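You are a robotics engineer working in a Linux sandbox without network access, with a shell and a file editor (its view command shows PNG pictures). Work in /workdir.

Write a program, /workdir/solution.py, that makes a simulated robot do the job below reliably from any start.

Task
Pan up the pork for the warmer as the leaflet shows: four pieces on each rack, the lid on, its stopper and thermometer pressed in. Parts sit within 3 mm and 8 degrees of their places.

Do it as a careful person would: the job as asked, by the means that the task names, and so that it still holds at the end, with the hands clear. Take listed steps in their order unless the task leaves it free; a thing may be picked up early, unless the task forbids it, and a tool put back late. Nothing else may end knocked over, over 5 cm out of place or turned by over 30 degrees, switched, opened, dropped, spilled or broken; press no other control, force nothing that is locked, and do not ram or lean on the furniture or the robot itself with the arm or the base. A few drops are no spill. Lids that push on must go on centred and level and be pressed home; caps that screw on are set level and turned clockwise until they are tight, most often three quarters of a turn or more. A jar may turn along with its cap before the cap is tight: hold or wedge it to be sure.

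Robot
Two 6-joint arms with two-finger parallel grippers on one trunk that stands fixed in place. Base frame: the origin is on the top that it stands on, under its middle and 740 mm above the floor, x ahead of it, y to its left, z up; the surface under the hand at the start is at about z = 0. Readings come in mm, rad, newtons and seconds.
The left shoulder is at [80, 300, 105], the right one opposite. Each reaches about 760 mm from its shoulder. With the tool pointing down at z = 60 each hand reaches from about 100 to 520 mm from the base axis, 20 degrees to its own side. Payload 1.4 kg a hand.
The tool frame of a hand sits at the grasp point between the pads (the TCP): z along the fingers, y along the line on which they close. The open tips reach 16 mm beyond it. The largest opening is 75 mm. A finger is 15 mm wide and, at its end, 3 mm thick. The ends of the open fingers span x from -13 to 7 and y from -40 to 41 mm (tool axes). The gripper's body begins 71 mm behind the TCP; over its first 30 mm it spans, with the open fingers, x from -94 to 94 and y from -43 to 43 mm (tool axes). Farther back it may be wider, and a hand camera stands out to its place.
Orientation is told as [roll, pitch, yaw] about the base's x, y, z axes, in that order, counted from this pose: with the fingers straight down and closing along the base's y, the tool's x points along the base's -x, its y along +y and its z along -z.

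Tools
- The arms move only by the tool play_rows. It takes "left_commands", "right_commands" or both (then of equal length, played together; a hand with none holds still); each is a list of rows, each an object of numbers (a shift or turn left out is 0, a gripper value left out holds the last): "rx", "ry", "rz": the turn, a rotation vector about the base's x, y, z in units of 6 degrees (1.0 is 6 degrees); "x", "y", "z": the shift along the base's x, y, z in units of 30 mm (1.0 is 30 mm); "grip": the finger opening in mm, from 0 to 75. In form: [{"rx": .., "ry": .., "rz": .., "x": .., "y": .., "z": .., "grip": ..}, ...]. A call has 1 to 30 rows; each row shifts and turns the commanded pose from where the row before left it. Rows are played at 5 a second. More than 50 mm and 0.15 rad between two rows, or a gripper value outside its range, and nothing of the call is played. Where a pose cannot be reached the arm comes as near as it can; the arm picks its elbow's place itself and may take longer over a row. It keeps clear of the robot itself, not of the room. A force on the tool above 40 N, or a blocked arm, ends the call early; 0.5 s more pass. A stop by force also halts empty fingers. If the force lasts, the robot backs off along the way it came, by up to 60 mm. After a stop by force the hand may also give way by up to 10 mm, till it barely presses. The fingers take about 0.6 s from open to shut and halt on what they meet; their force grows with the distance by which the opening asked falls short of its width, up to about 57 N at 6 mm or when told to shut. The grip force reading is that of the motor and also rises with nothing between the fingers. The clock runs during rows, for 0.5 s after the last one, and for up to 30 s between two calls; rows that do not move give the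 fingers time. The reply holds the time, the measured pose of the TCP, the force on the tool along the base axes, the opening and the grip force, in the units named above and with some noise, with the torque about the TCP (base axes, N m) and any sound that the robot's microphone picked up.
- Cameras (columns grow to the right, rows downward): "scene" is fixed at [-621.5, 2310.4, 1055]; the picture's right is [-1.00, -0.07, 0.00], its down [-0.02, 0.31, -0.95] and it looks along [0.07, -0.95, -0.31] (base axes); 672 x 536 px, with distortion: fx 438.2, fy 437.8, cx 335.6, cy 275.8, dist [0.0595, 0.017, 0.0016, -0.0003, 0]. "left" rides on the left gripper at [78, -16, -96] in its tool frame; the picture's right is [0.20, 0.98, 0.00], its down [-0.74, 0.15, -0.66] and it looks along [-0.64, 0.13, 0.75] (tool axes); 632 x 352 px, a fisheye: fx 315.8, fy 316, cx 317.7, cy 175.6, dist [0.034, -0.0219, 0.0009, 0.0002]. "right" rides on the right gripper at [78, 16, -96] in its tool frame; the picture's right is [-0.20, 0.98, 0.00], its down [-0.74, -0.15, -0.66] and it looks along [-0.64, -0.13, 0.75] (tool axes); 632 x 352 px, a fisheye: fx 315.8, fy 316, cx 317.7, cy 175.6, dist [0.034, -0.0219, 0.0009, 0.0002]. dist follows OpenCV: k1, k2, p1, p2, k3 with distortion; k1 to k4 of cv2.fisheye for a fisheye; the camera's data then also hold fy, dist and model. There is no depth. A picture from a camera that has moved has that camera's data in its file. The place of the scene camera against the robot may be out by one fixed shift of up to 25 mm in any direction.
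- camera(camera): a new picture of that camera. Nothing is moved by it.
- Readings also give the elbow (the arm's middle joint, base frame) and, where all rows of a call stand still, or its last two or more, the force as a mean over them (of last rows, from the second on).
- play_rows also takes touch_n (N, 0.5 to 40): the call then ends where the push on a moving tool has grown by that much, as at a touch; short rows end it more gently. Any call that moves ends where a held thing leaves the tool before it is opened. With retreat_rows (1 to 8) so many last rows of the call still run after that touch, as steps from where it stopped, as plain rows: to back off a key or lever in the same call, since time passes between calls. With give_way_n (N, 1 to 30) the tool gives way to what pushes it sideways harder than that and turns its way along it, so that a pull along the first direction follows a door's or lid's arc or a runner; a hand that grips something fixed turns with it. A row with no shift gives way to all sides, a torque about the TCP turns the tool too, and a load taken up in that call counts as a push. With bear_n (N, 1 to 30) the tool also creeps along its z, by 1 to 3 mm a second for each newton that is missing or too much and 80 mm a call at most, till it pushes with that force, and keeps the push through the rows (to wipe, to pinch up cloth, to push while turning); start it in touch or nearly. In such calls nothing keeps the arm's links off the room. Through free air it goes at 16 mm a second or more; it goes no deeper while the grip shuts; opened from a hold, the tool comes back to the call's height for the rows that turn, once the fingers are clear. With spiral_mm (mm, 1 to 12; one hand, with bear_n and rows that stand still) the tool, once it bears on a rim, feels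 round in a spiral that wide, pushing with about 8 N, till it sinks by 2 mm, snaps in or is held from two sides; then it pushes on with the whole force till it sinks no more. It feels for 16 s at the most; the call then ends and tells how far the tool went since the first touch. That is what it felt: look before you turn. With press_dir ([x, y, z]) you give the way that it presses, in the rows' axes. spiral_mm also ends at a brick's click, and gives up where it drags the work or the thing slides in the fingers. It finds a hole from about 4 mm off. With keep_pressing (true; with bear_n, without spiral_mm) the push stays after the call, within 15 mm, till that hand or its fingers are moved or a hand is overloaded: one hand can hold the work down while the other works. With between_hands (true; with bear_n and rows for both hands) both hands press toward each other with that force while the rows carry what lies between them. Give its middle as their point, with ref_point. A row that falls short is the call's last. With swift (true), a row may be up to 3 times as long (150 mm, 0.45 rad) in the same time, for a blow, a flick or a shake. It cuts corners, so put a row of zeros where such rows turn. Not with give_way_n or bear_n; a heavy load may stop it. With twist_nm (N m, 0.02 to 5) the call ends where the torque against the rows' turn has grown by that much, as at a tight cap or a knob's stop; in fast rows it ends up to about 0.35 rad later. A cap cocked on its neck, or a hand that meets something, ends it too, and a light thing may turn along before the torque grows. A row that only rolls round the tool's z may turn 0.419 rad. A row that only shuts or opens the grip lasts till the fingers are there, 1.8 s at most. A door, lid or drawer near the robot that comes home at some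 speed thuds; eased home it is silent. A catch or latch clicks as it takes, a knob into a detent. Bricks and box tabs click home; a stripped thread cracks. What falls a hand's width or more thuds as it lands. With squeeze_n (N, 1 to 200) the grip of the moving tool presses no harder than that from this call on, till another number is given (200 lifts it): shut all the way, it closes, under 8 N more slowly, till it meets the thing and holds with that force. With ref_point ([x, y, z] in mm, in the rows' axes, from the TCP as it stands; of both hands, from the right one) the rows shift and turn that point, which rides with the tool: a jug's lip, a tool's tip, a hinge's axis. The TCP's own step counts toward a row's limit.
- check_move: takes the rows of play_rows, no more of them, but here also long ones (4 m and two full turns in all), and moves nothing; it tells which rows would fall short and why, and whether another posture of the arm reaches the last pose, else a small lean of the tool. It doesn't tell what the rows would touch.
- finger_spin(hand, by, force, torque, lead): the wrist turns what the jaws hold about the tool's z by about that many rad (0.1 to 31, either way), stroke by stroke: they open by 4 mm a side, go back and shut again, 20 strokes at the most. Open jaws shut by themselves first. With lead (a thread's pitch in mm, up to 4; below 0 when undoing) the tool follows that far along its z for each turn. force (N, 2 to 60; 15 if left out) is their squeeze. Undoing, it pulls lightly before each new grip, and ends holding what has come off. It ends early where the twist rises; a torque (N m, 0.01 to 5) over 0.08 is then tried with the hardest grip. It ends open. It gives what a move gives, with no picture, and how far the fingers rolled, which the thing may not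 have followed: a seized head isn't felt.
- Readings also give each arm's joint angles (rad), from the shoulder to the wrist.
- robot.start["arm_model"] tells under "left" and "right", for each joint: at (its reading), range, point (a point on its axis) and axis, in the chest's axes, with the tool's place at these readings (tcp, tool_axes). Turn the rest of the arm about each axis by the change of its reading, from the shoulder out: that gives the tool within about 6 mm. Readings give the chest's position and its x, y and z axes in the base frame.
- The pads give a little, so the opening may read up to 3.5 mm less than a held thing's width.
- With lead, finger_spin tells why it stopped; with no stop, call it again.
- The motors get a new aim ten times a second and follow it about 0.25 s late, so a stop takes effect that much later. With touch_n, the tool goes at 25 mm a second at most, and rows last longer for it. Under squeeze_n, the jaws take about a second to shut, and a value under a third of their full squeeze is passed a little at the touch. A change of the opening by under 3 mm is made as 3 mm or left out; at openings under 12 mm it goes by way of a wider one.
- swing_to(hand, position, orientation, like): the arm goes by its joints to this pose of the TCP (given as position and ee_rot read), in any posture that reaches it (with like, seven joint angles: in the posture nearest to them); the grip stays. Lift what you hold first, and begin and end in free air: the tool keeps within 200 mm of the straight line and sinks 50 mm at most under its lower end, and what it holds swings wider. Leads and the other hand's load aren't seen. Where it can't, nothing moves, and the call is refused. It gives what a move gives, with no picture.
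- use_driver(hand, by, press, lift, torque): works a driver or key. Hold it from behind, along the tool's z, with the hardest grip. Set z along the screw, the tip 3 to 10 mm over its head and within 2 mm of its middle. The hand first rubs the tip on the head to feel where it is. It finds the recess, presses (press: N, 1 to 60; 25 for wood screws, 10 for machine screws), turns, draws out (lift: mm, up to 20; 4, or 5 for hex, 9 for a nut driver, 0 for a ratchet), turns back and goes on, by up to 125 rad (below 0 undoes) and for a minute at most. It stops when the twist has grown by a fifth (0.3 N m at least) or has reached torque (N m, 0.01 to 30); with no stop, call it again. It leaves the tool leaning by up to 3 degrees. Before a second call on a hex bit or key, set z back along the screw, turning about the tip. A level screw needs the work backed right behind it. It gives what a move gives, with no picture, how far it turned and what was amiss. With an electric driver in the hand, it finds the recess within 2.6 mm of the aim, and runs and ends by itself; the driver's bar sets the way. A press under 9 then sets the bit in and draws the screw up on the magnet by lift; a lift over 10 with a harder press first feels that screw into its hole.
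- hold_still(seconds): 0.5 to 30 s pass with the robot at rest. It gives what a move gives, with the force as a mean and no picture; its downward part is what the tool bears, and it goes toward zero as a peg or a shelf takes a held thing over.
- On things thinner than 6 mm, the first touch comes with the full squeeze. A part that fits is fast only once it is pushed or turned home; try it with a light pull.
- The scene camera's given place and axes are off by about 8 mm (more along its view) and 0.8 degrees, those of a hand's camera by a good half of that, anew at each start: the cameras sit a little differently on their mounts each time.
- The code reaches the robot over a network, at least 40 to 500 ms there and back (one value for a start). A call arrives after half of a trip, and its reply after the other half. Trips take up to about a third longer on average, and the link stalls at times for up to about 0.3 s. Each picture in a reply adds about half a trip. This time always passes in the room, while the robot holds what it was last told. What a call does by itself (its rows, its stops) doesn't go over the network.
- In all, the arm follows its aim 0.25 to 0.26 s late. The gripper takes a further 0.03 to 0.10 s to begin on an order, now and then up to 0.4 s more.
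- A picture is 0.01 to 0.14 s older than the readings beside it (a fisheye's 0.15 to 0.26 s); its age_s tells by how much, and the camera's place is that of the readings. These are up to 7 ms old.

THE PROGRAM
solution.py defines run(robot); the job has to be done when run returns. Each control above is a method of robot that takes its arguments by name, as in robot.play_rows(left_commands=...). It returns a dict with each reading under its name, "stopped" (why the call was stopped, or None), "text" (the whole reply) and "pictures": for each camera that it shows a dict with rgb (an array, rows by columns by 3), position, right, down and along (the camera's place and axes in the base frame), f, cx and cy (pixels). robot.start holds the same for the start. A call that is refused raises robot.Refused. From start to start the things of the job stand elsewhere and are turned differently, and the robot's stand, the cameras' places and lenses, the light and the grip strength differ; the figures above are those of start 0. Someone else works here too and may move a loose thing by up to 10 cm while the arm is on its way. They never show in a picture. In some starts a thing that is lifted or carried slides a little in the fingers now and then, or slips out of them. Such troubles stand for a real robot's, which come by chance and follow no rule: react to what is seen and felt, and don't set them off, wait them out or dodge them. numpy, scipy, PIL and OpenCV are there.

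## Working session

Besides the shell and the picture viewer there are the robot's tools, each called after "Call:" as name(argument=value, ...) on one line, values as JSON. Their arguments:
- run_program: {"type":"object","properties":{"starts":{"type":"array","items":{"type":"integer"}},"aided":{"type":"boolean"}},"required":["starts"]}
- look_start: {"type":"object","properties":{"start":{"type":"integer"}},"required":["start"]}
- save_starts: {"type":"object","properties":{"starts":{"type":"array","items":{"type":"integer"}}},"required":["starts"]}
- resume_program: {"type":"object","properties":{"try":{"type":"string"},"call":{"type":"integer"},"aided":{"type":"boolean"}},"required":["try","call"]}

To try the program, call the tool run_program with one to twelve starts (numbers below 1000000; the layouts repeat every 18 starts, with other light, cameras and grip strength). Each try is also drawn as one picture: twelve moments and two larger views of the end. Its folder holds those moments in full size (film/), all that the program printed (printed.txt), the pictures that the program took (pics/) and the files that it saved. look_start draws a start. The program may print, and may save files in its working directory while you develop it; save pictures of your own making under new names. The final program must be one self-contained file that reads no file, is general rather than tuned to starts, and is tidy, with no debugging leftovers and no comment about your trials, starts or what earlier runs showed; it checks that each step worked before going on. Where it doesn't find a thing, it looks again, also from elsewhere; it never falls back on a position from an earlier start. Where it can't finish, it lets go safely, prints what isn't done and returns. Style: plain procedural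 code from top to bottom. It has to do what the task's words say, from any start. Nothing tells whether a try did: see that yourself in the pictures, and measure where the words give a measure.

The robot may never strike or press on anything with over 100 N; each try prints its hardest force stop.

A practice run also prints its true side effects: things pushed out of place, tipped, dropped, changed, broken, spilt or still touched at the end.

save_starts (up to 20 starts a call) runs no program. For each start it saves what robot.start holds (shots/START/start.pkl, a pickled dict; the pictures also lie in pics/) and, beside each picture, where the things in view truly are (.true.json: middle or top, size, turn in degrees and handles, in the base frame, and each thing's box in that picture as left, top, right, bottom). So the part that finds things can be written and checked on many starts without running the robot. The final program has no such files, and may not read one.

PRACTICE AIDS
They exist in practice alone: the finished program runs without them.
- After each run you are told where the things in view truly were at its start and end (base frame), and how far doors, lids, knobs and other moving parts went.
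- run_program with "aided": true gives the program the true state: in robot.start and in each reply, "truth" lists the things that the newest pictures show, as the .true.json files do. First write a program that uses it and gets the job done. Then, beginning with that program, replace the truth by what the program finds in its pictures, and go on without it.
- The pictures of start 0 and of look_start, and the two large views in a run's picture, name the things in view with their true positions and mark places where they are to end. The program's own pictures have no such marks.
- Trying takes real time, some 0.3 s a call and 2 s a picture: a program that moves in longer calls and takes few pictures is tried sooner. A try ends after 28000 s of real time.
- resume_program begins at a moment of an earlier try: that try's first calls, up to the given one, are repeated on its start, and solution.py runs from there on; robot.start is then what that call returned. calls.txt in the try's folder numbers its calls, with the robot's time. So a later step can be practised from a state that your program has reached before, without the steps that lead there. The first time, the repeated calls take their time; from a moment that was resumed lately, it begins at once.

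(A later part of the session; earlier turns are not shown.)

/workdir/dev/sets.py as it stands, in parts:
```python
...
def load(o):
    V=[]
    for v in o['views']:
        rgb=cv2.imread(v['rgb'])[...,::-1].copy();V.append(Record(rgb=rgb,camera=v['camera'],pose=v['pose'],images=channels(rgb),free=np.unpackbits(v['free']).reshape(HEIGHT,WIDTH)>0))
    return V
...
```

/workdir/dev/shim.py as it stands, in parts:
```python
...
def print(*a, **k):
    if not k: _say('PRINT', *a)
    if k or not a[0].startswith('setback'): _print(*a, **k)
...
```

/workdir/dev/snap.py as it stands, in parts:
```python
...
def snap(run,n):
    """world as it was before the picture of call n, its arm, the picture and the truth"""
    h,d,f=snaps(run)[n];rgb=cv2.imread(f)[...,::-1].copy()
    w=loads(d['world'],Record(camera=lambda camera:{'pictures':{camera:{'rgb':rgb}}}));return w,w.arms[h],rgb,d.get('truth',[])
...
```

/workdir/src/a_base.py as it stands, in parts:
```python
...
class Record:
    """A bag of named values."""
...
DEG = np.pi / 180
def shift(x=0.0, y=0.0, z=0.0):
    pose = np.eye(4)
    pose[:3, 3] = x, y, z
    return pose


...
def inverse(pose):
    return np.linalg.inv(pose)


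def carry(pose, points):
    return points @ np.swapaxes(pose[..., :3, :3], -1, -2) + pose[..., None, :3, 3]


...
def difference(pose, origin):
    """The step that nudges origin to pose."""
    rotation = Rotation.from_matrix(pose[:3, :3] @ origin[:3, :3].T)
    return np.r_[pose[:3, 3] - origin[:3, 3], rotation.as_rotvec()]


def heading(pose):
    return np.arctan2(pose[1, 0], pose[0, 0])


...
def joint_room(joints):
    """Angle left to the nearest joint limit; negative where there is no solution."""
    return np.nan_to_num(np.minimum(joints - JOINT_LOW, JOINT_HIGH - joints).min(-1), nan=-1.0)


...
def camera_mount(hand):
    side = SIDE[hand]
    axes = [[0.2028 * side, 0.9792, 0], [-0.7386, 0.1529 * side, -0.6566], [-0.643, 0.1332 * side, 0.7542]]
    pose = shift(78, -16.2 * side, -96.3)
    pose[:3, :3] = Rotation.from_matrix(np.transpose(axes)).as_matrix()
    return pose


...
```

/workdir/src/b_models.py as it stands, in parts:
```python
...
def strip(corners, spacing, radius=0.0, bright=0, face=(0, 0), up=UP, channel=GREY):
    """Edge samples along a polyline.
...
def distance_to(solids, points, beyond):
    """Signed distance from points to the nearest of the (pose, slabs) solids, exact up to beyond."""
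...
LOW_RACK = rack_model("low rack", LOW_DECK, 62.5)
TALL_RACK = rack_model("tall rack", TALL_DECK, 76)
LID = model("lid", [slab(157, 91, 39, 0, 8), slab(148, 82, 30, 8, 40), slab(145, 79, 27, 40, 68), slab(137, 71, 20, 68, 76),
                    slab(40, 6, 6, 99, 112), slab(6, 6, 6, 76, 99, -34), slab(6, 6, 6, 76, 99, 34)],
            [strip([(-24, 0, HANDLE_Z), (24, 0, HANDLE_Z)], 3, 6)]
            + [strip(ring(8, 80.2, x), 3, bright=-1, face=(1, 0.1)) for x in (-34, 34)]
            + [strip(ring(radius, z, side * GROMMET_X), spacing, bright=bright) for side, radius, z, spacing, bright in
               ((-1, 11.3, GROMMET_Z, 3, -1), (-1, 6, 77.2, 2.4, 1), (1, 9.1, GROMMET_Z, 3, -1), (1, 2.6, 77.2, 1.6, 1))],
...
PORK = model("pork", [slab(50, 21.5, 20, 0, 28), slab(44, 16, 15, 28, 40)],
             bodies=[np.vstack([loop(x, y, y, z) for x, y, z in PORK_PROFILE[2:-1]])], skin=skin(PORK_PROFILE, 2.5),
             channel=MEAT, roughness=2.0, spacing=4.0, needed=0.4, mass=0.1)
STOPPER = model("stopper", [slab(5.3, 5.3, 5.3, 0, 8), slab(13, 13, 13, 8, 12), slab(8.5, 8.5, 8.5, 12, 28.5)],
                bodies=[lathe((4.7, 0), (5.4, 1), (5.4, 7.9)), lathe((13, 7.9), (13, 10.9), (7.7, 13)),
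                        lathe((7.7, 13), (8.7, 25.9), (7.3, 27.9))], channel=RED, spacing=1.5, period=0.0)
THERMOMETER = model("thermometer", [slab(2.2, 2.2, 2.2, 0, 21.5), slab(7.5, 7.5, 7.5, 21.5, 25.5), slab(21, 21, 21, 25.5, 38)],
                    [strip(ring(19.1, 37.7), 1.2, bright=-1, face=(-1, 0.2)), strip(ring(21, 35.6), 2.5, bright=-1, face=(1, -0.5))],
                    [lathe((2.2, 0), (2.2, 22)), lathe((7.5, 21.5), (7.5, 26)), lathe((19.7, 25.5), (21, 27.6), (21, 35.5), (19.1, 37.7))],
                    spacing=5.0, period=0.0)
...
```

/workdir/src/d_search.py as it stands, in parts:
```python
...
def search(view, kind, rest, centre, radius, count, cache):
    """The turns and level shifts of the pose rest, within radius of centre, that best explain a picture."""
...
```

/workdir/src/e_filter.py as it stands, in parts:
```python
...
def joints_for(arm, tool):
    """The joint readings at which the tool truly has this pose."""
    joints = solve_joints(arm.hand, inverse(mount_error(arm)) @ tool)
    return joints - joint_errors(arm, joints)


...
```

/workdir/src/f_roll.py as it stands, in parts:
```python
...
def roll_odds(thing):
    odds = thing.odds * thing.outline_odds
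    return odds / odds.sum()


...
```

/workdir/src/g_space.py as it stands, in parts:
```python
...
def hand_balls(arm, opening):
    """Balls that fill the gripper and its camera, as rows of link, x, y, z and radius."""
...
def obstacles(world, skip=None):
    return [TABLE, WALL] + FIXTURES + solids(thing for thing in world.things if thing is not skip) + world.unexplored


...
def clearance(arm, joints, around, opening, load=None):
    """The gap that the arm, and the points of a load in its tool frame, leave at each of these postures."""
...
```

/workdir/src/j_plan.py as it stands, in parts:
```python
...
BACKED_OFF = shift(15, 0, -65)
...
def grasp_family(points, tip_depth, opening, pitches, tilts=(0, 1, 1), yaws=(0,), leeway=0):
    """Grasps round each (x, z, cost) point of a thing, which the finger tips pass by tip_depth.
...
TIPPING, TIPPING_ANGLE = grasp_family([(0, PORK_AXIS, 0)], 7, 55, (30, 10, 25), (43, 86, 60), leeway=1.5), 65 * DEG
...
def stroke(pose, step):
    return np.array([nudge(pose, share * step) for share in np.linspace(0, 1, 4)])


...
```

```bash
cd /workdir; cat dev/v.py; ls shots/12 shots/12/pics; python3 - <<'E'
import json,glob
for s in range(18):
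    try: T=json.load(open(f'shots/{s}/pics/000_scene.true.json'))['things']
    except Exception as e: print(s,e);continue
    print(s,[(t['name'][:6],t['centre'],t.get('tilt')) for t in T if t['name'] in('vent stopper','pan thermometer')])
E
```

```text
import sys; sys.path.insert(0,'dev')
from snap import *
ims=[];sc=1
for a in sys.argv[1:]:
    if 'start' in a: run=a;continue
    if a[0]=='x': sc=float(a[1:]);continue
    im=cv2.imread(snaps(run)[int(a)][2]);im=cv2.resize((255*(im/255)**.65).astype(np.uint8),None,fx=sc,fy=sc,interpolation=cv2.INTER_CUBIC);ims.append(label(im,run[-2:]+':'+a))
grid(ims,int(1900//ims[0].shape[1]))
shots/12:
pics
start.pkl

shots/12/pics:
000_left.json
000_left.png
000_left.true.json
000_right.json
000_right.png
000_right.true.json
000_scene.json
000_scene.png
000_scene.true.json
0 [('vent s', [394.0, -203.0, 33.0], 0), ('pan th', [537.0, -70.0, 23.0], 0)]
1 [('vent s', [507.0, -172.0, 15.0], 0), ('pan th', [572.0, 112.0, 19.0], 0)]
2 [('vent s', [516.0, 34.0, 15.0], 0), ('pan th', [569.0, -146.0, 19.0], 0)]
3 [('vent s', [411.0, 36.0, 33.0], 0), ('pan th', [719.0, -25.0, 19.0], 0)]
4 [('vent s', [612.0, 28.0, 15.0], 0), ('pan th', [660.0, -154.0, 19.0], 0)]
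5 [('vent s', [379.0, -218.0, 33.0], 0), ('pan th', [544.0, 45.0, 19.0], 0)]
6 [('vent s', [605.0, -57.0, 15.0], 0), ('pan th', [613.0, 30.0, 19.0], 0)]
7 [('vent s', [588.0, -56.0, 15.0], 0), ('pan th', [327.0, -293.0, 19.0], 0)]
8 [('vent s', [597.0, -90.0, 15.0], 0), ('pan th', [573.0, -183.0, 19.0], 0)]
9 [('vent s', [418.0, 113.0, 15.0], 0), ('pan th', [555.0, -314.0, 19.0], 0)]
10 [('vent s', [630.0, -116.0, 15.0], 0), ('pan th', [616.0, -177.0, 19.0], 0)]
11 [('vent s', [359.0, -217.0, 15.0], 0), ('pan th', [605.0, -285.0, 19.0], 0)]
12 [('vent s', [576.0, 15.0, 15.0], 0), ('pan th', [614.0, -78.0, 19.0], 0)]
13 [('vent s', [395.0, -304.0, 33.0], 0), ('pan th', [654.0, -22.0, 19.0], 0)]
14 [('vent s', [580.0, -30.0, 15.0], 0), ('pan th', [487.0, -18.0, 26.0], 0)]
15 [('vent s', [322.0, -193.0, 33.0], 0), ('pan th', [537.0, -70.0, 23.0], 0)]
16 [('vent s', [634.0, -79.0, 15.0], 0), ('pan th', [618.0, 14.0, 19.0], 0)]
17 [('pan th', [673.0, -174.0, 19.0], 0)]
```

```bash
cd /workdir; for r in 015_start21 015_start27; do echo $r; grep -E "PLAN|PLACED|PRINT|TEXT|FOLLOW|PRESS|CLEARING|INSPECT|grip" runs/$r/dev.txt | head -24 | cut -c1-230; done; grep -l spiral dev/*.py; grep -h "left the tool" runs/01[456]*/dev.txt | cut -c1-200 | wc -l; for f in runs/01[456]*/dev.txt; do grep -B12 "left the tool" $f | grep -E "PLAN|TEXT" | cut -c1-110 | sed "s|^|${f:5:11} |"; done
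```

```text
015_start21
[45 111s] INSPECT pork 11 err [-0.9 -0.   1.2] yaw -0.3 tilt 1/0 => err [-1.1 -0.3  1.2] yaw -0.3 tilt 1/0
[53 126s] PLAN tip right [402. -27.  26.] cost 3.2 lean 14 tilt -14
[58 138s]   grip (0, 25) 42.8 22.1
[78 167s]   grip (55,) 54.7 0.0
[81 170s]   FOLLOW stopper 15 False [0. 0. 0.] err [ -4.4 -29.   20.6] yaw -0.0 tilt 1/117
[83 172s]   FOLLOW stopper 15 False [0. 0. 0.] err [ -4.3 -28.9  20.5] yaw -0.0 tilt 1/117
[83 172s]   FOLLOW pork 11 True [18.5 12.3 -7.8] err [-1.6  0.1  0.2] yaw -1.1 tilt 0/0
[83 172s] INSPECT pork 11 err [-2.3 22.3  8. ] yaw -2.0 tilt 0/0 => err [-1.  -0.7  0.1] yaw -1.0 tilt 0/0
[83 172s] PLAN tip right [421. -15.  26.] cost 3.2 lean 25 tilt -25
[91 191s]   grip (0, 25) 44.1 19.8
[107 214s]   grip (55,) 54.9 0.1
[110 218s]   FOLLOW stopper 15 False [0. 0. 0.] err [ -3.2 -29.3  19.1] yaw -0.0 tilt 1/117
[112 222s]   FOLLOW stopper 15 False [0. 0. 0.] err [ -3.2 -29.3  19.1] yaw -0.0 tilt 1/117
[112 222s]   FOLLOW pork 11 True [-0.3 26.8 -7.8] err [-2.   0.8  0.2] yaw -0.5 tilt 0/0
[112 222s] INSPECT pork 11 err [ -2.5 -26.    8. ] yaw 0.3 tilt 0/0 => err [-1.8  0.8  0.2] yaw -0.5 tilt 0/0
[114 224s] INSPECT pork 11 err [-1.8  0.8  0.2] yaw -0.5 tilt 0/0 => err [-1.7  0.9  0.2] yaw -0.5 tilt 0/0
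[114 224s] PLAN tip right [427. -56.  26.] cost 3.7 lean 36 tilt 35
[122 241s]   grip (0, 25) 43.5 21.0
[136 263s]   grip (55,) 54.7 0.2
[139 266s]   FOLLOW stopper 15 False [0. 0. 0.] err [ -3.4 -29.4  19. ] yaw -0.0 tilt 1/117
[141 269s]   FOLLOW pork 11 True [12.8 21.1 -6.1] err [-0.9  2.8  1.7] yaw -1.3 tilt 8/0
[141 269s] INSPECT pork 11 err [-5.5 27.4  8. ] yaw -2.2 tilt 0/0 => err [-0.9  1.6 -0.1] yaw -1.0 tilt 7/0
[143 271s]   FOLLOW stopper 15 False [0. 0. 0.] err [ -3.4 -29.4  19.1] yaw -0.0 tilt 1/117
[143 271s] INSPECT pork 11 err [-0.9  1.6 -0.1] yaw -1.0 tilt 7/0 => err [-0.7  0.9 -0.2] yaw -0.9 tilt 6/0
015_start27
[45 109s] INSPECT pork 12 err [ 0.6 -2.3  1.2] yaw -1.0 tilt 1/124 => err [ 0.8 -2.3  1.1] yaw -1.0 tilt 1/124
[53 121s] PLAN tip right [373.  75.   8.] cost 4.2 lean 27 tilt -26
[59 135s]   grip (0, 25) 39.0 20.4
[74 160s]   grip (55,) 55.0 0.3
[77 163s]   FOLLOW pork 12 True [ -5.5 -24.8  -7.6] err [-0.5 -1.1  0.4] yaw -1.2 tilt 0/0
[79 165s] INSPECT pork 12 err [-0.5 -1.1  0.4] yaw -1.2 tilt 0/0 => err [-0.8 -0.4  0.3] yaw -1.0 tilt 0/0
[79 165s] PLAN tip left [380.  51.   8.] cost 4.0 lean 32 tilt 25
[85 183s]   grip (0, 25) 43.8 20.9
[102 205s]   grip (55,) 54.7 0.6
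[107 211s]   FOLLOW pork 12 True [  1.  -27.8  -7.5] err [-2.3 -0.7  0.5] yaw 1.9 tilt 0/0
[107 211s] INSPECT pork 12 err [-2.2 27.   8. ] yaw -0.5 tilt 0/0 => err [-1.  -1.   0.4] yaw 2.0 tilt 0/0
[109 213s] INSPECT pork 12 err [-1.  -1.   0.4] yaw 2.0 tilt 0/0 => err [-0.9 -0.7  0.4] yaw 2.0 tilt 0/0
[109 213s] PLAN tip right [386.  70.   8.] cost 4.5 lean 28 tilt 20
[116 233s]   grip (0, 25) 43.0 24.0
[124 246s]   FOLLOW tall rack 3 False [0. 0. 0.] err [-0.4  1.2 -0.3] yaw -0.6 tilt 0/0
[134 259s]   grip (55,) 54.7 0.1
[139 265s]   FOLLOW stopper 15 True [28.2 36.6  1. ] err [ 0.2 -1.9  4.7] yaw 0.0 tilt 2/105
[139 265s]   FOLLOW pork 12 True [21.2 15.6 -7.6] err [-3.2  0.5  0.4] yaw 0.9 tilt 0/0
[139 265s] INSPECT pork 12 err [ 1.6 26.   8. ] yaw -4.8 tilt 0/0 => err [-2.3  0.3  0.4] yaw 1.0 tilt 0/0
[141 267s] INSPECT pork 12 err [-2.3  0.3  0.4] yaw 1.0 tilt 0/0 => err [-1.9  0.3  0.5] yaw 1.0 tilt 0/0
[143 269s] INSPECT pork 8 err [ 0.9  1.7 -0.8] yaw -0.6 tilt 1/0 => err [-0.6  0.5 -1. ] yaw -0.6 tilt 1/0
[151 288s] PLAN tip right [410. -54.   8.] cost 4.3 lean 28 tilt 20
[159 303s]   grip (0, 25) 43.7 20.6
[167 314s]   FOLLOW lid 4 False [0. 0. 0.] err [-0.5  0.4 -0.8] yaw 0.2 tilt 0/0
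dev/p5.py
21
014_start22 [625 1259s]   TEXT None | ["left hand out of reach, approached as far as the arm can: row 2 (row 2: the arm wo
014_start22 [638 1282s]   TEXT stopped in row 11 (left hand): the held thing left the tool; the commanded pose is now the 
014_start31 [131 250s]   TEXT stopped in row 4 (left hand): the held thing left the tool; the commanded pose is now the me
015_start21 [153 287s] PLAN tip right [ 125. -115.    8.] cost 4.2 lean 36 tilt 34
015_start21 [163 308s]   TEXT stopped in row 8 (right hand): the held thing left the tool; the commanded pose is now the m
015_start23 [314 606s] PLAN tip left [143.  28.   8.] cost 3.3 lean 36 tilt -35
015_start23 [322 627s]   TEXT stopped in row 4 (left hand): the held thing left the tool; the commanded pose is now the me
015_start27 [329 584s] PLAN tip left [352. 190.   8.] cost 3.7 lean 41 tilt -40
015_start27 [337 598s]   TEXT stopped in row 5 (left hand): the held thing left the tool; the commanded pose is now the me
015_start34 [114 262s] PLAN tip left [239.  12.  26.] cost 3.3 lean 36 tilt -30
015_start34 [124 284s]   TEXT stopped in row 4 (left hand): the held thing left the tool; the commanded pose is now the me
016_start52 [44 106s] PLAN left low rack 2 [184. 634.   0.] -> [285. 252.   4.]  cost 0.2 lean 0 tilt -0 true 0 cpu 43
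016_start52 [56 125s]   TEXT stopped in row 6 (left hand): the held thing left the tool; the commanded pose is now the mea
```

```bash
cd /workdir; grep -hE "FOLLOW .* True" runs/01[456]*/dev.txt -H | python3 -c "
import sys,re,numpy as np
for l in sys.stdin:
    m=re.search(r'runs/(\S+?)/.*?\[(\d+) (\d+)s\]\s+FOLLOW (.*?) (\d+) True \[(.*?)\]',l);d=np.array(m[6].split(),float)
    if np.hypot(*d[:2])>35 and (m[4]!='pork' or np.hypot(*d[:2])>50): print(m[1],m[2],m[4],d,l[l.rfind('tilt'):].strip())
"; cat runs/016_start52/calls.txt | head -5; ls runs/016_start52
```

```text
014_start22 647 stopper [-34.5  24.9 140.8] tilt 1/2
015_start21 168 pork [ 47.8 -51.4  -0.4] tilt 0/88
015_start27 139 stopper [28.2 36.6  1. ] tilt 2/105
016_start41 207 lid [ 56.7 -26.   -0.1] tilt 0/0
016_start49 46 low rack [ 83.3 -19.2  -0. ] tilt 0/0
1 3.2 s play_rows
2 8.7 s play_rows
3 8.8 s camera
4 10.9 s play_rows
5 10.9 s camera
calls.txt
dev.txt
film
film.png
log.pkl
pics
printed.txt
solution.py
```

```bash
cd /workdir; cat > dev/n1.py <<'E'
from lib import *
def fits(kind,family):
    balls = hand_balls(Record(camera=camera_mount('left')), family.opening)
    return (distance_to([(shift(), kind.slabs)], carry(family.poses, balls[:, 1:4]), 20) - balls[:, 4]).min(1)
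for k in (PORK,LOW_RACK,TALL_RACK,LID,STOPPER,THERMOMETER):
    for f in k.families: g=fits(k,f);print(k.name,len(g),(g>0).sum(),np.percentile(g,[0,10,50,100]).round(1))
print(fits(PORK,TIPPING).round(1))
for op in (46,48,50):
  for z in (24,28,32):
    f=grasp_family([(0,z,0)],4,op,(40,20,40),(45,15,20));print(op,z,fits(PORK,f).reshape(5,7)[2].round(1))
print(fits(STOPPER,STOPPER.families[0]).round(1))
print(fits(STOPPER,grasp_family([(0, 23, 5)], 5, 26, (60, 4, 30))).round(1))
E
OMP_NUM_THREADS=1 python3 dev/n1.py; grep -n -B3 -A10 spiral dev/p5.py | head -50; grep -E "PLAN|PLACED|PRINT|TEXT|FOLLOW|PINCH|CLEARING|INSPECT" runs/016_start46/dev.txt | tail -32 | cut -c1-200
```

```text
pork 33 33 [3. 3. 3. 3.]
pork 385 165 [-4.5 -4.5 -1.1  3. ]
low rack 13 13 [3. 3. 3. 3.]
tall rack 13 13 [3. 3. 3. 3.]
lid 450 420 [-10.9   1.7   3.    3. ]
stopper 29 29 [3. 3. 3. 3.]
thermometer 58 58 [3. 3. 3. 3.]
thermometer 261 261 [3. 3. 3. 3.]
[-1.9 -1.9 -2.1 -2.1 -2.2 -2.2 -2.1 -2.1 -2.3 -2.3 -2.3 -2.3 -2.4 -2.4]
46 24 [-6.4 -3.   0.   1.5  0.  -3.  -6.4]
46 28 [-7.4 -3.   0.   1.5  0.  -3.  -7.4]
46 32 [-7.4 -3.   0.   1.9  0.  -3.  -7.4]
48 24 [-5.7 -2.2  1.   2.5  1.  -2.2 -5.7]
48 28 [-6.7 -2.2  1.   2.5  1.  -2.2 -6.7]
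48 32 [-6.7 -2.2  1.   2.8  1.  -2.2 -6.7]
50 24 [-5.  -1.3  2.   3.   2.  -1.3 -5. ]
50 28 [-6.  -1.3  2.   3.   2.  -1.3 -6. ]
50 32 [-6.  -1.3  2.   3.   2.  -1.3 -6. ]
[3. 3. 3. 3. 3. 3. 3. 3. 3. 3. 3. 3. 3. 3. 3. 3. 3. 3. 3. 3. 3. 3. 3. 3. 3. 3. 3. 3. 3.]
[3. 3. 3. 3. 3. 3. 3. 3. 3. 3. 3. 3. 3. 3. 3. 3. 3. 3. 3. 3. 3. 3. 3. 3. 3. 3. 3. 3. 3. 3. 3.]
6-for run in sorted(glob.glob('runs/009_start*')):
7-    L=entries(run)
8-    for i,(n,name,a,d) in enumerate(L):
9:        if 'bear_n' in a and 'spiral_mm' not in a and not d['stopped'] and 'out of reach' not in d['text']:
10-            h='left' if 'left_commands' in a else 'right'
11-            p=[x for x in L[:i] if h+'_position' in x[3] and x[1]=='play_rows'][-1]
12-            if 'bear_n' in p[2]: continue
13-            q0,q1=(np.delete(x[h+'_joint angles'],2) for x in(p[3],d));F=np.array(d[h+'_wrist_force']);T=np.array(d[h+'_ft_torque'])
14-            fr=links(h,q1);ax=joint_axes(h,fr);tau=np.cross(ax,fr[6,:3,3]-fr[:6,:3,3])@F/1000+ax@T
15-            D.append((h,q0,q1,tau,F,T,run[-2:],n,'snap' in d['text']))
16-def res(x):
17-    return np.concatenate([q1-x[:6]*tau-solve_joints(h,shift(z=-d)@links(h,q0)[6]) for (h,q0,q1,tau,*_),d in zip(D,x[6:])])
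18-r=least_squares(lambda x:np.nan_to_num(res(x)),np.r_[np.full(6,.02),np.full(len(D),40.)],x_scale=np.r_[np.full(6,.01),np.full(len(D),10.)])
19-print(1/r.x[:6],np.sqrt(np.mean(r.fun.reshape(-1,6)**2,0)))
[295 668s] PLAN right pork 11 [ 521. -278.   -0.] -> [ 324. -160.   26.] TIP-65 cost 4.5 lean 22 tilt 21 true 0 cpu 117
[301 684s]   PINCH 44.2 [94  1  0  0  0  0  3  2] [98  0  0  0  0  0  0  2]
[306 693s] INSPECT pork 11 err [-3.3 -1.6 -0.5] yaw 1.2 tilt 3/0 => err [-2.4 -1.  -0.5] yaw 2.2 tilt 3/0
[306 693s] PLAN right pork 11 [ 521. -277.   -0.] -> [235.  71.  65.]  cost 1.7 lean 27 tilt -0 true 0 cpu 118
[313 707s]   PINCH 40.8 [98  0  0  0  0  0  0  2] [98  0  0  0  0  0  0  2]
[330 735s] PLACED pork [0.6 0.  0.3] TRUE off [0.7 2.6] z [65.0, 105.0] yaw -1 tilt 0
[330 735s] PLAN right pork 12 [ 292. -406.   -1.] -> [ 294. -139.   26.] TIP+65 cost 4.0 lean 24 tilt -22 true 0 cpu 121
[335 748s]   PINCH 43.9 [87  2  1  2  1  3  2  2] [94  2  0  0  0  0  2  2]
[340 761s] INSPECT pork 12 err [-0.1 -0.8 -1. ] yaw -0.6 tilt 1/0 => err [-0.5 -1.9 -1. ] yaw -0.6 tilt 1/0
[340 761s] PLAN right pork 12 [ 291. -408.   -1.] -> [ 288. -131.   26.] TIP-65 cost 4.0 lean 22 tilt 22 true 0 cpu 127
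[346 777s]   PINCH 44.2 [94  1  0  0  0  0  3  2] [98  0  0  0  0  0  0  2]
[351 785s] INSPECT pork 12 err [-0.6 -1.8 -1. ] yaw -0.6 tilt 1/0 => err [-1.2 -1.4 -1. ] yaw 0.4 tilt 1/0
[351 785s] PLAN right pork 12 [ 292. -408.   -1.] -> [232. 136.  65.]  cost 2.3 lean 39 tilt -0 true 0 cpu 127
[359 800s]   PINCH 40.8 [98  0  0  0  0  0  0  2] [98  0  0  0  0  0  0  2]
[379 835s]   TEXT None | ['right hand out of reach, approached as far as the arm can: row 4 (row 4: the arm would meet the other arm; short by 9.0 mm and 0.0 rad)'] [[0.4, 0.8, -0.1]]
[380 835s] PLACED pork [0.7 0.  0. ] TRUE off [-0.1 -2.2] z [65.0, 105.0] yaw 0 tilt 0
[380 835s] PLAN right pork 10 [ 155. -229.    3.] -> [ 358. -134.   18.] RELAY cost 8.2 lean 30 tilt -0 true 22 cpu 132
[385 851s]   PINCH 44.2 [86  2  1  2  1  4  2  2] [20 50 27  0  0  1  0  0]
[406 888s] INSPECT pork 10 err [-1.9  2.4  0. ] yaw -0.3 tilt 0/0 => err [-1.3 -0.7  0. ] yaw -0.3 tilt 0/0
[406 888s] PLAN right pork 10 [ 360. -132.   18.] -> [ 308. -145.   26.] TIP-65 cost 4.1 lean 22 tilt 22 true 0 cpu 140
[412 906s]   PINCH 44.2 [16 12 69  0  1  0  2  0] [21  0 78  0  0  0  0  0]
[430 936s]   FOLLOW pork 10 True [20.5 18.3 -7.7] err [-1.  -1.   0.3] yaw 1.5 tilt 0/0
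[430 936s] INSPECT pork 10 err [  1.9 -28.4   8. ] yaw 0.6 tilt 0/0 => err [0.3 0.6 0.1] yaw 1.4 tilt 0/0
[430 936s] PLAN left pork 10 [ 331. -127.   18.] -> [228. 215.  65.]  cost 0.9 lean 20 tilt -0 true 0 cpu 142
[438 958s]   PINCH 41.1 [95  2  0  1  0  0  0  0] [99  0  0  0  0  0  0  0]
[455 985s] PLACED pork [0.4 0.  0.1] TRUE off [ 1.  -0.8] z [65.0, 105.0] yaw -0 tilt 0
[457 991s] INSPECT pork 14 err [-1.1  1.7  2.7] yaw -0.2 tilt 1/124 => err [-0.9  2.5  2.7] yaw -0.2 tilt 1/124
[457 991s] CLEARING pork 0
[457 991s] PRINT not done: pork on the tall rack
[457 991s] PRINT not done: lid on the pan
[457 991s] PRINT not done: stopper on the lid
[457 991s] PRINT not done: thermometer on the lid
```

```bash
cd /workdir; export OMP_NUM_THREADS=1; python3 dev/v.py x1.5 016_start46 457 && cp v/a.jpg v/b.jpg; python3 - <<'E'
import sys; sys.path.insert(0,'dev')
from snap import *
np.set_printoptions(precision=1,suppress=True)
w,arm,rgb,T=snap('016_start46',457)
for t in w.things: print(t.kind.name,t.pose[:3,3],round(heading(t.pose)/DEG))
print([ (u['name'],u['centre'],u['yaw'],u['tilt']) for u in T])
print((inverse(w.things[0].pose)@w.things[14].pose).round(2), roll_odds(w.things[14])*100)
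E
grep -E "pork (14 |  )" runs/016_start46/dev.txt | head; sed -n 1,18p runs/016_start46/dev.txt
```

```text
pan [230.4 174.6   0.1] 93
grate [ 331.7 -199.4    0.6] 90
low rack [229.6 174.7   3.9] -87
tall rack [229.9 175.2   3.5] 93
lid [548.6 110.3   0.2] 15
holder [ 526.7 -138.1   -0.1] 90
leaflet [620.8 496.    0.1] -93
pork [226.2 215.1  12.9] 3
pork [233.3  71.   12.8] 3
pork [225.5 279.1  13.1] -177
pork [227.8 215.3  65.1] 2
pork [234.   70.9  65.2] -177
pork [231.6 135.   65.2] -177
pork [232.4 134.1  12.8] 3
pork [257.1   0.1   4.7] -179
stopper [ 620.9 -113.6    1.6] 0
thermometer [ 606.3 -175.4    1.4] 0
[('small roaster pan', [243.0, 173.0, 30.0], 93.0, 0), ('low pan rack', [242.0, 173.0, 25.0], 93.0, 0), ('tall pan rack', [242.0, 173.0, 51.0], -88.0, 0), ('pork piece', [268.0, 0.0, 22.0], -179.0, 124), ('pork piece', [244.0, 69.0, 85.0], -178.0, 0), ('pork piece', [246.0, 133.0, 85.0], 3.0, 0), ('pork piece', [241.0, 214.0, 85.0], 2.0, 0), ('pork piece', [245.0, 69.0, 33.0], 2.0, 0), ('pork piece', [244.0, 133.0, 33.0], 2.0, 0), ('pork piece', [238.0, 213.0, 33.0], -178.0, 0), ('pork piece', [236.0, 277.0, 33.0], -178.0, 0), ('domed pan lid', [560.0, 108.0, 57.0], 15.0, 0), ('vent stopper', [630.0, -116.0, 15.0], -165.0, 0), ('pan thermometer', [616.0, -177.0, 19.0], 132.0, 0), ('cooling grate', [342.0, -200.0, 9.0], -90.0, 0)]
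[[   0.    -1.     0.  -175.5]
 [   1.     0.     0.   -18.6]
 [  -0.     0.     1.     4.6]
 [   0.     0.     0.     1. ]] [100.   0.   0.   0.   0.   0.   0.   0.]
[457 991s] INSPECT pork 14 err [-1.1  1.7  2.7] yaw -0.2 tilt 1/124 => err [-0.9  2.5  2.7] yaw -0.2 tilt 1/124
[42 86s] SURVEY cpu 47 []
[42 86s]     pan [231. 175.  -0.] 93 err [ 0.1 -0.  -0. ] yaw -0.5 tilt 0/0
[42 86s]     grate [ 330. -198.   -0.] 90 err [-0.3  0.  -0.1] yaw -0.1 tilt 0/0
[42 86s]     low rack [105. 564.  -0.] 45 err [ 0.2  0.9 -0.7] yaw -0.3 tilt 0/0
[42 86s]     tall rack [424. 487.   0.] 90 err [-0.1  0.2 -0.2] yaw -0.1 tilt 0/0
[42 86s]     lid [549. 110.   0.] 15 err [ 0.6 -0.6 -0.9] yaw 0.2 tilt 0/0
[42 86s]     holder [ 526. -138.   -0.] 90 no truth
[42 86s]     leaflet [622. 495.   0.] -93 err [ 0.4 -1.7  2.1] yaw -0.1 tilt 0/0
[42 86s]     pork [ 375. -271.   17.] 90 err [ 1.   0.3 -0.9] yaw 1.1 tilt 0/0
[42 86s]     pork [399. -83.  17.] -3 err [ 0.8  0.6 -0.8] yaw 0.3 tilt 1/0
[42 86s]     pork [ 416. -391.   -1.] 43 err [ 0.5  0.1 -0.7] yaw -0.5 tilt 4/0
[42 86s]     pork [ 154. -228.    3.] 56 err [-0.7 -2.1 -0.5] yaw 0.0 tilt 1/24
[42 86s]     pork [ 519. -277.    0.] 157 err [-1.   0.6  0.4] yaw 2.0 tilt 3/0
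[42 86s]     pork [ 289. -405.   -1.] 134 err [ 2.5 -0.3 -0.9] yaw -0.8 tilt 1/0
[42 86s]     pork [ 398. -160.   18.] 5 err [ 0.   0.2 -0.3] yaw 0.8 tilt 0/0
[42 86s]     pork [257.   1.   5.] -179 err [-0.9  1.1  2.9] yaw -0.3 tilt 1/124
[42 86s]     stopper [ 620. -114.    2.] 0 err [ 1.3 -0.6  1.2] yaw -0.0 tilt 1/0
[42 86s]     thermometer [ 605. -176.    1.] 0 err [ 1.3 -0.6  1.3] yaw 0.0 tilt 1/0
```

View /workdir/v/b.jpg

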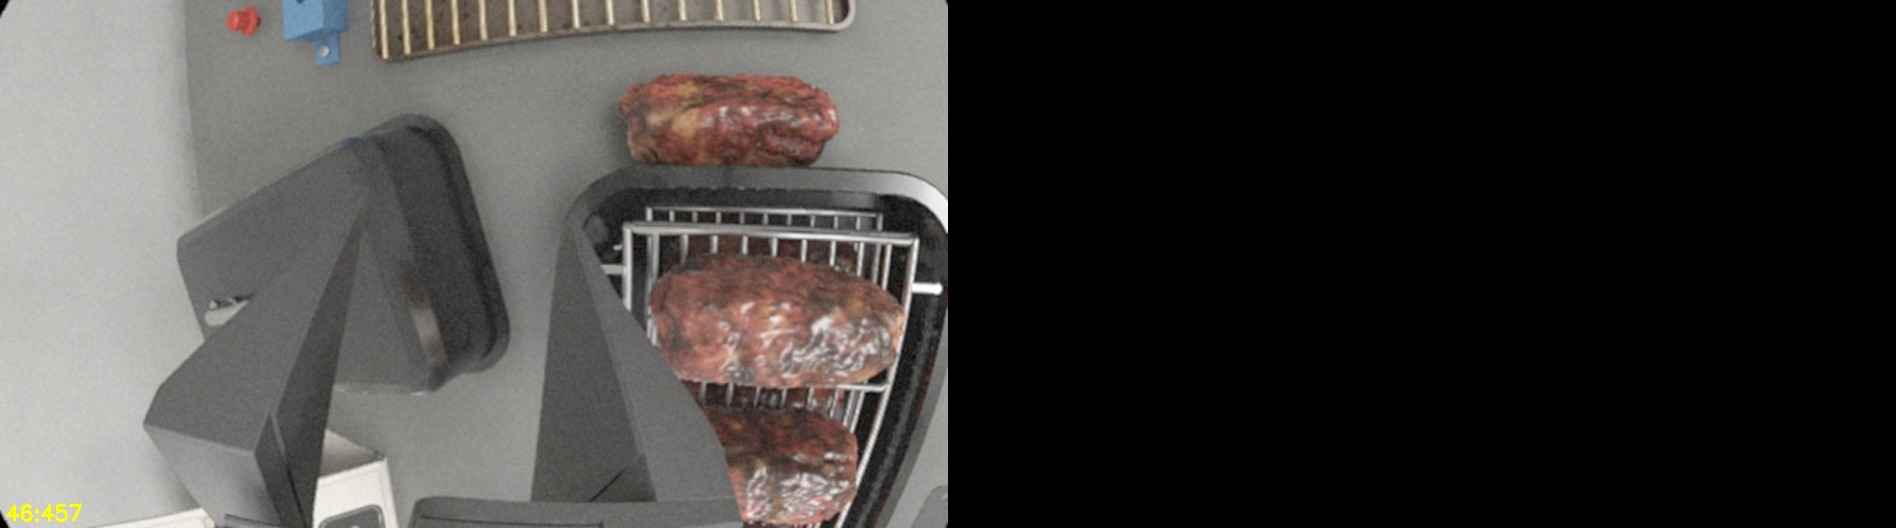

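```bash
cd /workdir; cat > dev/n2.py <<'E'
from snap import *
np.set_printoptions(legacy='1.25',precision=1,suppress=True,linewidth=200)
def fits(kind,family):
    balls = hand_balls(Record(camera=camera_mount('left')), family.opening)
    return (distance_to([(shift(), kind.slabs)], carry(family.poses, balls[:, 1:4]), 20) - balls[:, 4]).min(1)
print(fits(LID,LID.families[0]).reshape(2,15,15)[0].round())
w,arm,rgb,T=snap('016_start46',457);t=w.things[14];a=w.arms['right'];around=obstacles(w,t)
for op,td in ((48,4),(50,4),(48,7),(50,7),(50,10.5),(54,7)):
  for z in (21,26,30):
    f=grasp_family([(0,z,0)],td,op,(0,1,1),(50,10,20));tools=(t.pose@t.kind.turns[:,None]@f.poses)
    out=[]
    for Ts in tools:
        for T in Ts:
            S=T@stroke(shift(),difference(BACKED_OFF,shift()));J=joints_for(a,S)
            if joint_room(J).min()>0 and T[1,2]>-.1: out.append((round(np.arcsin(T[1,2])/DEG),round(clearance(a,J,around,op).min(),1)))
    print(op,td,z,sorted(out))
E
OMP_NUM_THREADS=1 python3 dev/n2.py
```

```text
[[  2.   3.   3.   3.   3.   3.   3.   3.   3.   3.   3.   1.  -2.  -4.  -6.]
 [  2.   3.   3.   3.   3.   3.   3.   3.   3.   3.   3.   3.   3.   3.   2.]
 [  2.   3.   3.   3.   3.   3.   3.   3.   3.   3.   3.   3.   3.   3.   2.]
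 [  2.   3.   3.   3.   3.   3.   3.   3.   3.   3.   3.   3.   3.   3.   2.]
 [  2.   3.   3.   3.   3.   3.   3.   3.   3.   3.   3.   3.   3.   3.   2.]
 [  2.   3.   3.   3.   3.   3.   3.   3.   3.   3.   3.   3.   3.   3.   2.]
 [  2.   3.   3.   3.   3.   3.   3.   3.   3.   3.   3.   3.   3.   3.   2.]
 [  2.   3.   3.   3.   3.   3.   3.   3.   3.   3.   3.   3.   3.   3.   2.]
 [  2.   3.   3.   3.   3.   3.   3.   3.   3.   3.   3.   3.   3.   3.   2.]
 [  2.   3.   3.   3.   3.   3.   3.   3.   3.   3.   3.   3.   3.   3.   2.]
 [  2.   3.   3.   3.   3.   3.   3.   3.   3.   3.   3.   3.   3.   3.   2.]
 [  2.   3.   3.   3.   3.   3.   3.   3.   3.   3.   3.   3.   3.   3.   2.]
 [  1.   3.   3.   3.   3.   3.   3.   3.   3.   3.   3.   3.   3.   3.   1.]
 [ -5.  -1.   2.   3.   3.   3.   3.   3.   3.   3.   3.   3.   2.  -1.  -5.]
 [-11.  -8.  -5.  -2.   2.   3.   3.   3.   3.   3.   2.  -2.  -5.  -8. -11.]]
48 4 21 [(-1, -5.6), (9, -4.4), (19, -5.8), (29, -1.4), (39, 1.3), (49, 0.7)]
48 4 26 [(-1, -5.5), (9, -4.7), (19, -4.9), (29, -1.9), (39, 0.3), (49, 2.1)]
48 4 30 [(-1, -5.4), (9, -5.0), (19, -2.9), (29, -3.5), (39, -1.5), (49, -0.4)]
50 4 21 [(-1, -4.6), (9, -4.5), (19, -5.6), (29, -2.4), (39, 0.5), (49, -0.3)]
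50 4 26 [(-1, -4.5), (9, -4.5), (19, -5.2), (29, -2.4), (39, -0.5), (49, 1.2)]
50 4 30 [(-1, -4.4), (9, -4.9), (19, -3.3), (29, -4.3), (39, -2.3), (49, -1.1)]
48 7 21 [(-1, -5.7), (9, -6.1), (19, -4.9), (29, -2.3), (39, -0.6), (49, 0.3)]
48 7 26 [(-1, -5.6), (9, -6.1), (19, -3.8), (29, -3.0), (39, -0.9), (49, 1.0)]
48 7 30 [(-1, -5.5), (9, -4.1), (19, -5.8), (29, -3.2), (39, -1.6), (49, -0.3)]
50 7 21 [(-1, -4.7), (9, -6.0), (19, -5.3), (29, -3.2), (39, -1.4), (49, -0.4)]
50 7 26 [(-1, -4.6), (9, -5.8), (19, -3.9), (29, -3.9), (39, -1.8), (49, 0.1)]
50 7 30 [(-1, -4.5), (9, -4.9), (19, -5.4), (29, -3.7), (39, -2.2), (49, -1.0)]
50 10.5 21 [(-1, -4.9), (9, -6.7), (19, -5.3), (29, -3.9), (39, -3.6), (49, -2.7)]
50 10.5 26 [(-1, -4.6), (9, -5.9), (19, -6.8), (29, -3.6), (39, -3.7), (49, -1.6)]
50 10.5 30 [(-1, -4.6), (9, -5.6), (19, -4.4), (29, -5.1), (39, -4.0), (49, -2.8)]
54 7 21 [(-1, -6.5), (9, -6.8), (19, -5.9), (29, -3.9), (39, -2.9), (49, -1.9)]
54 7 26 [(-1, -2.8), (9, -5.5), (19, -4.8), (29, -5.0), (39, -3.3), (49, -1.6)]
54 7 30 [(-1, -2.8), (9, -4.4), (19, -4.8), (29, -4.7), (39, -3.4), (49, -2.5)]
```

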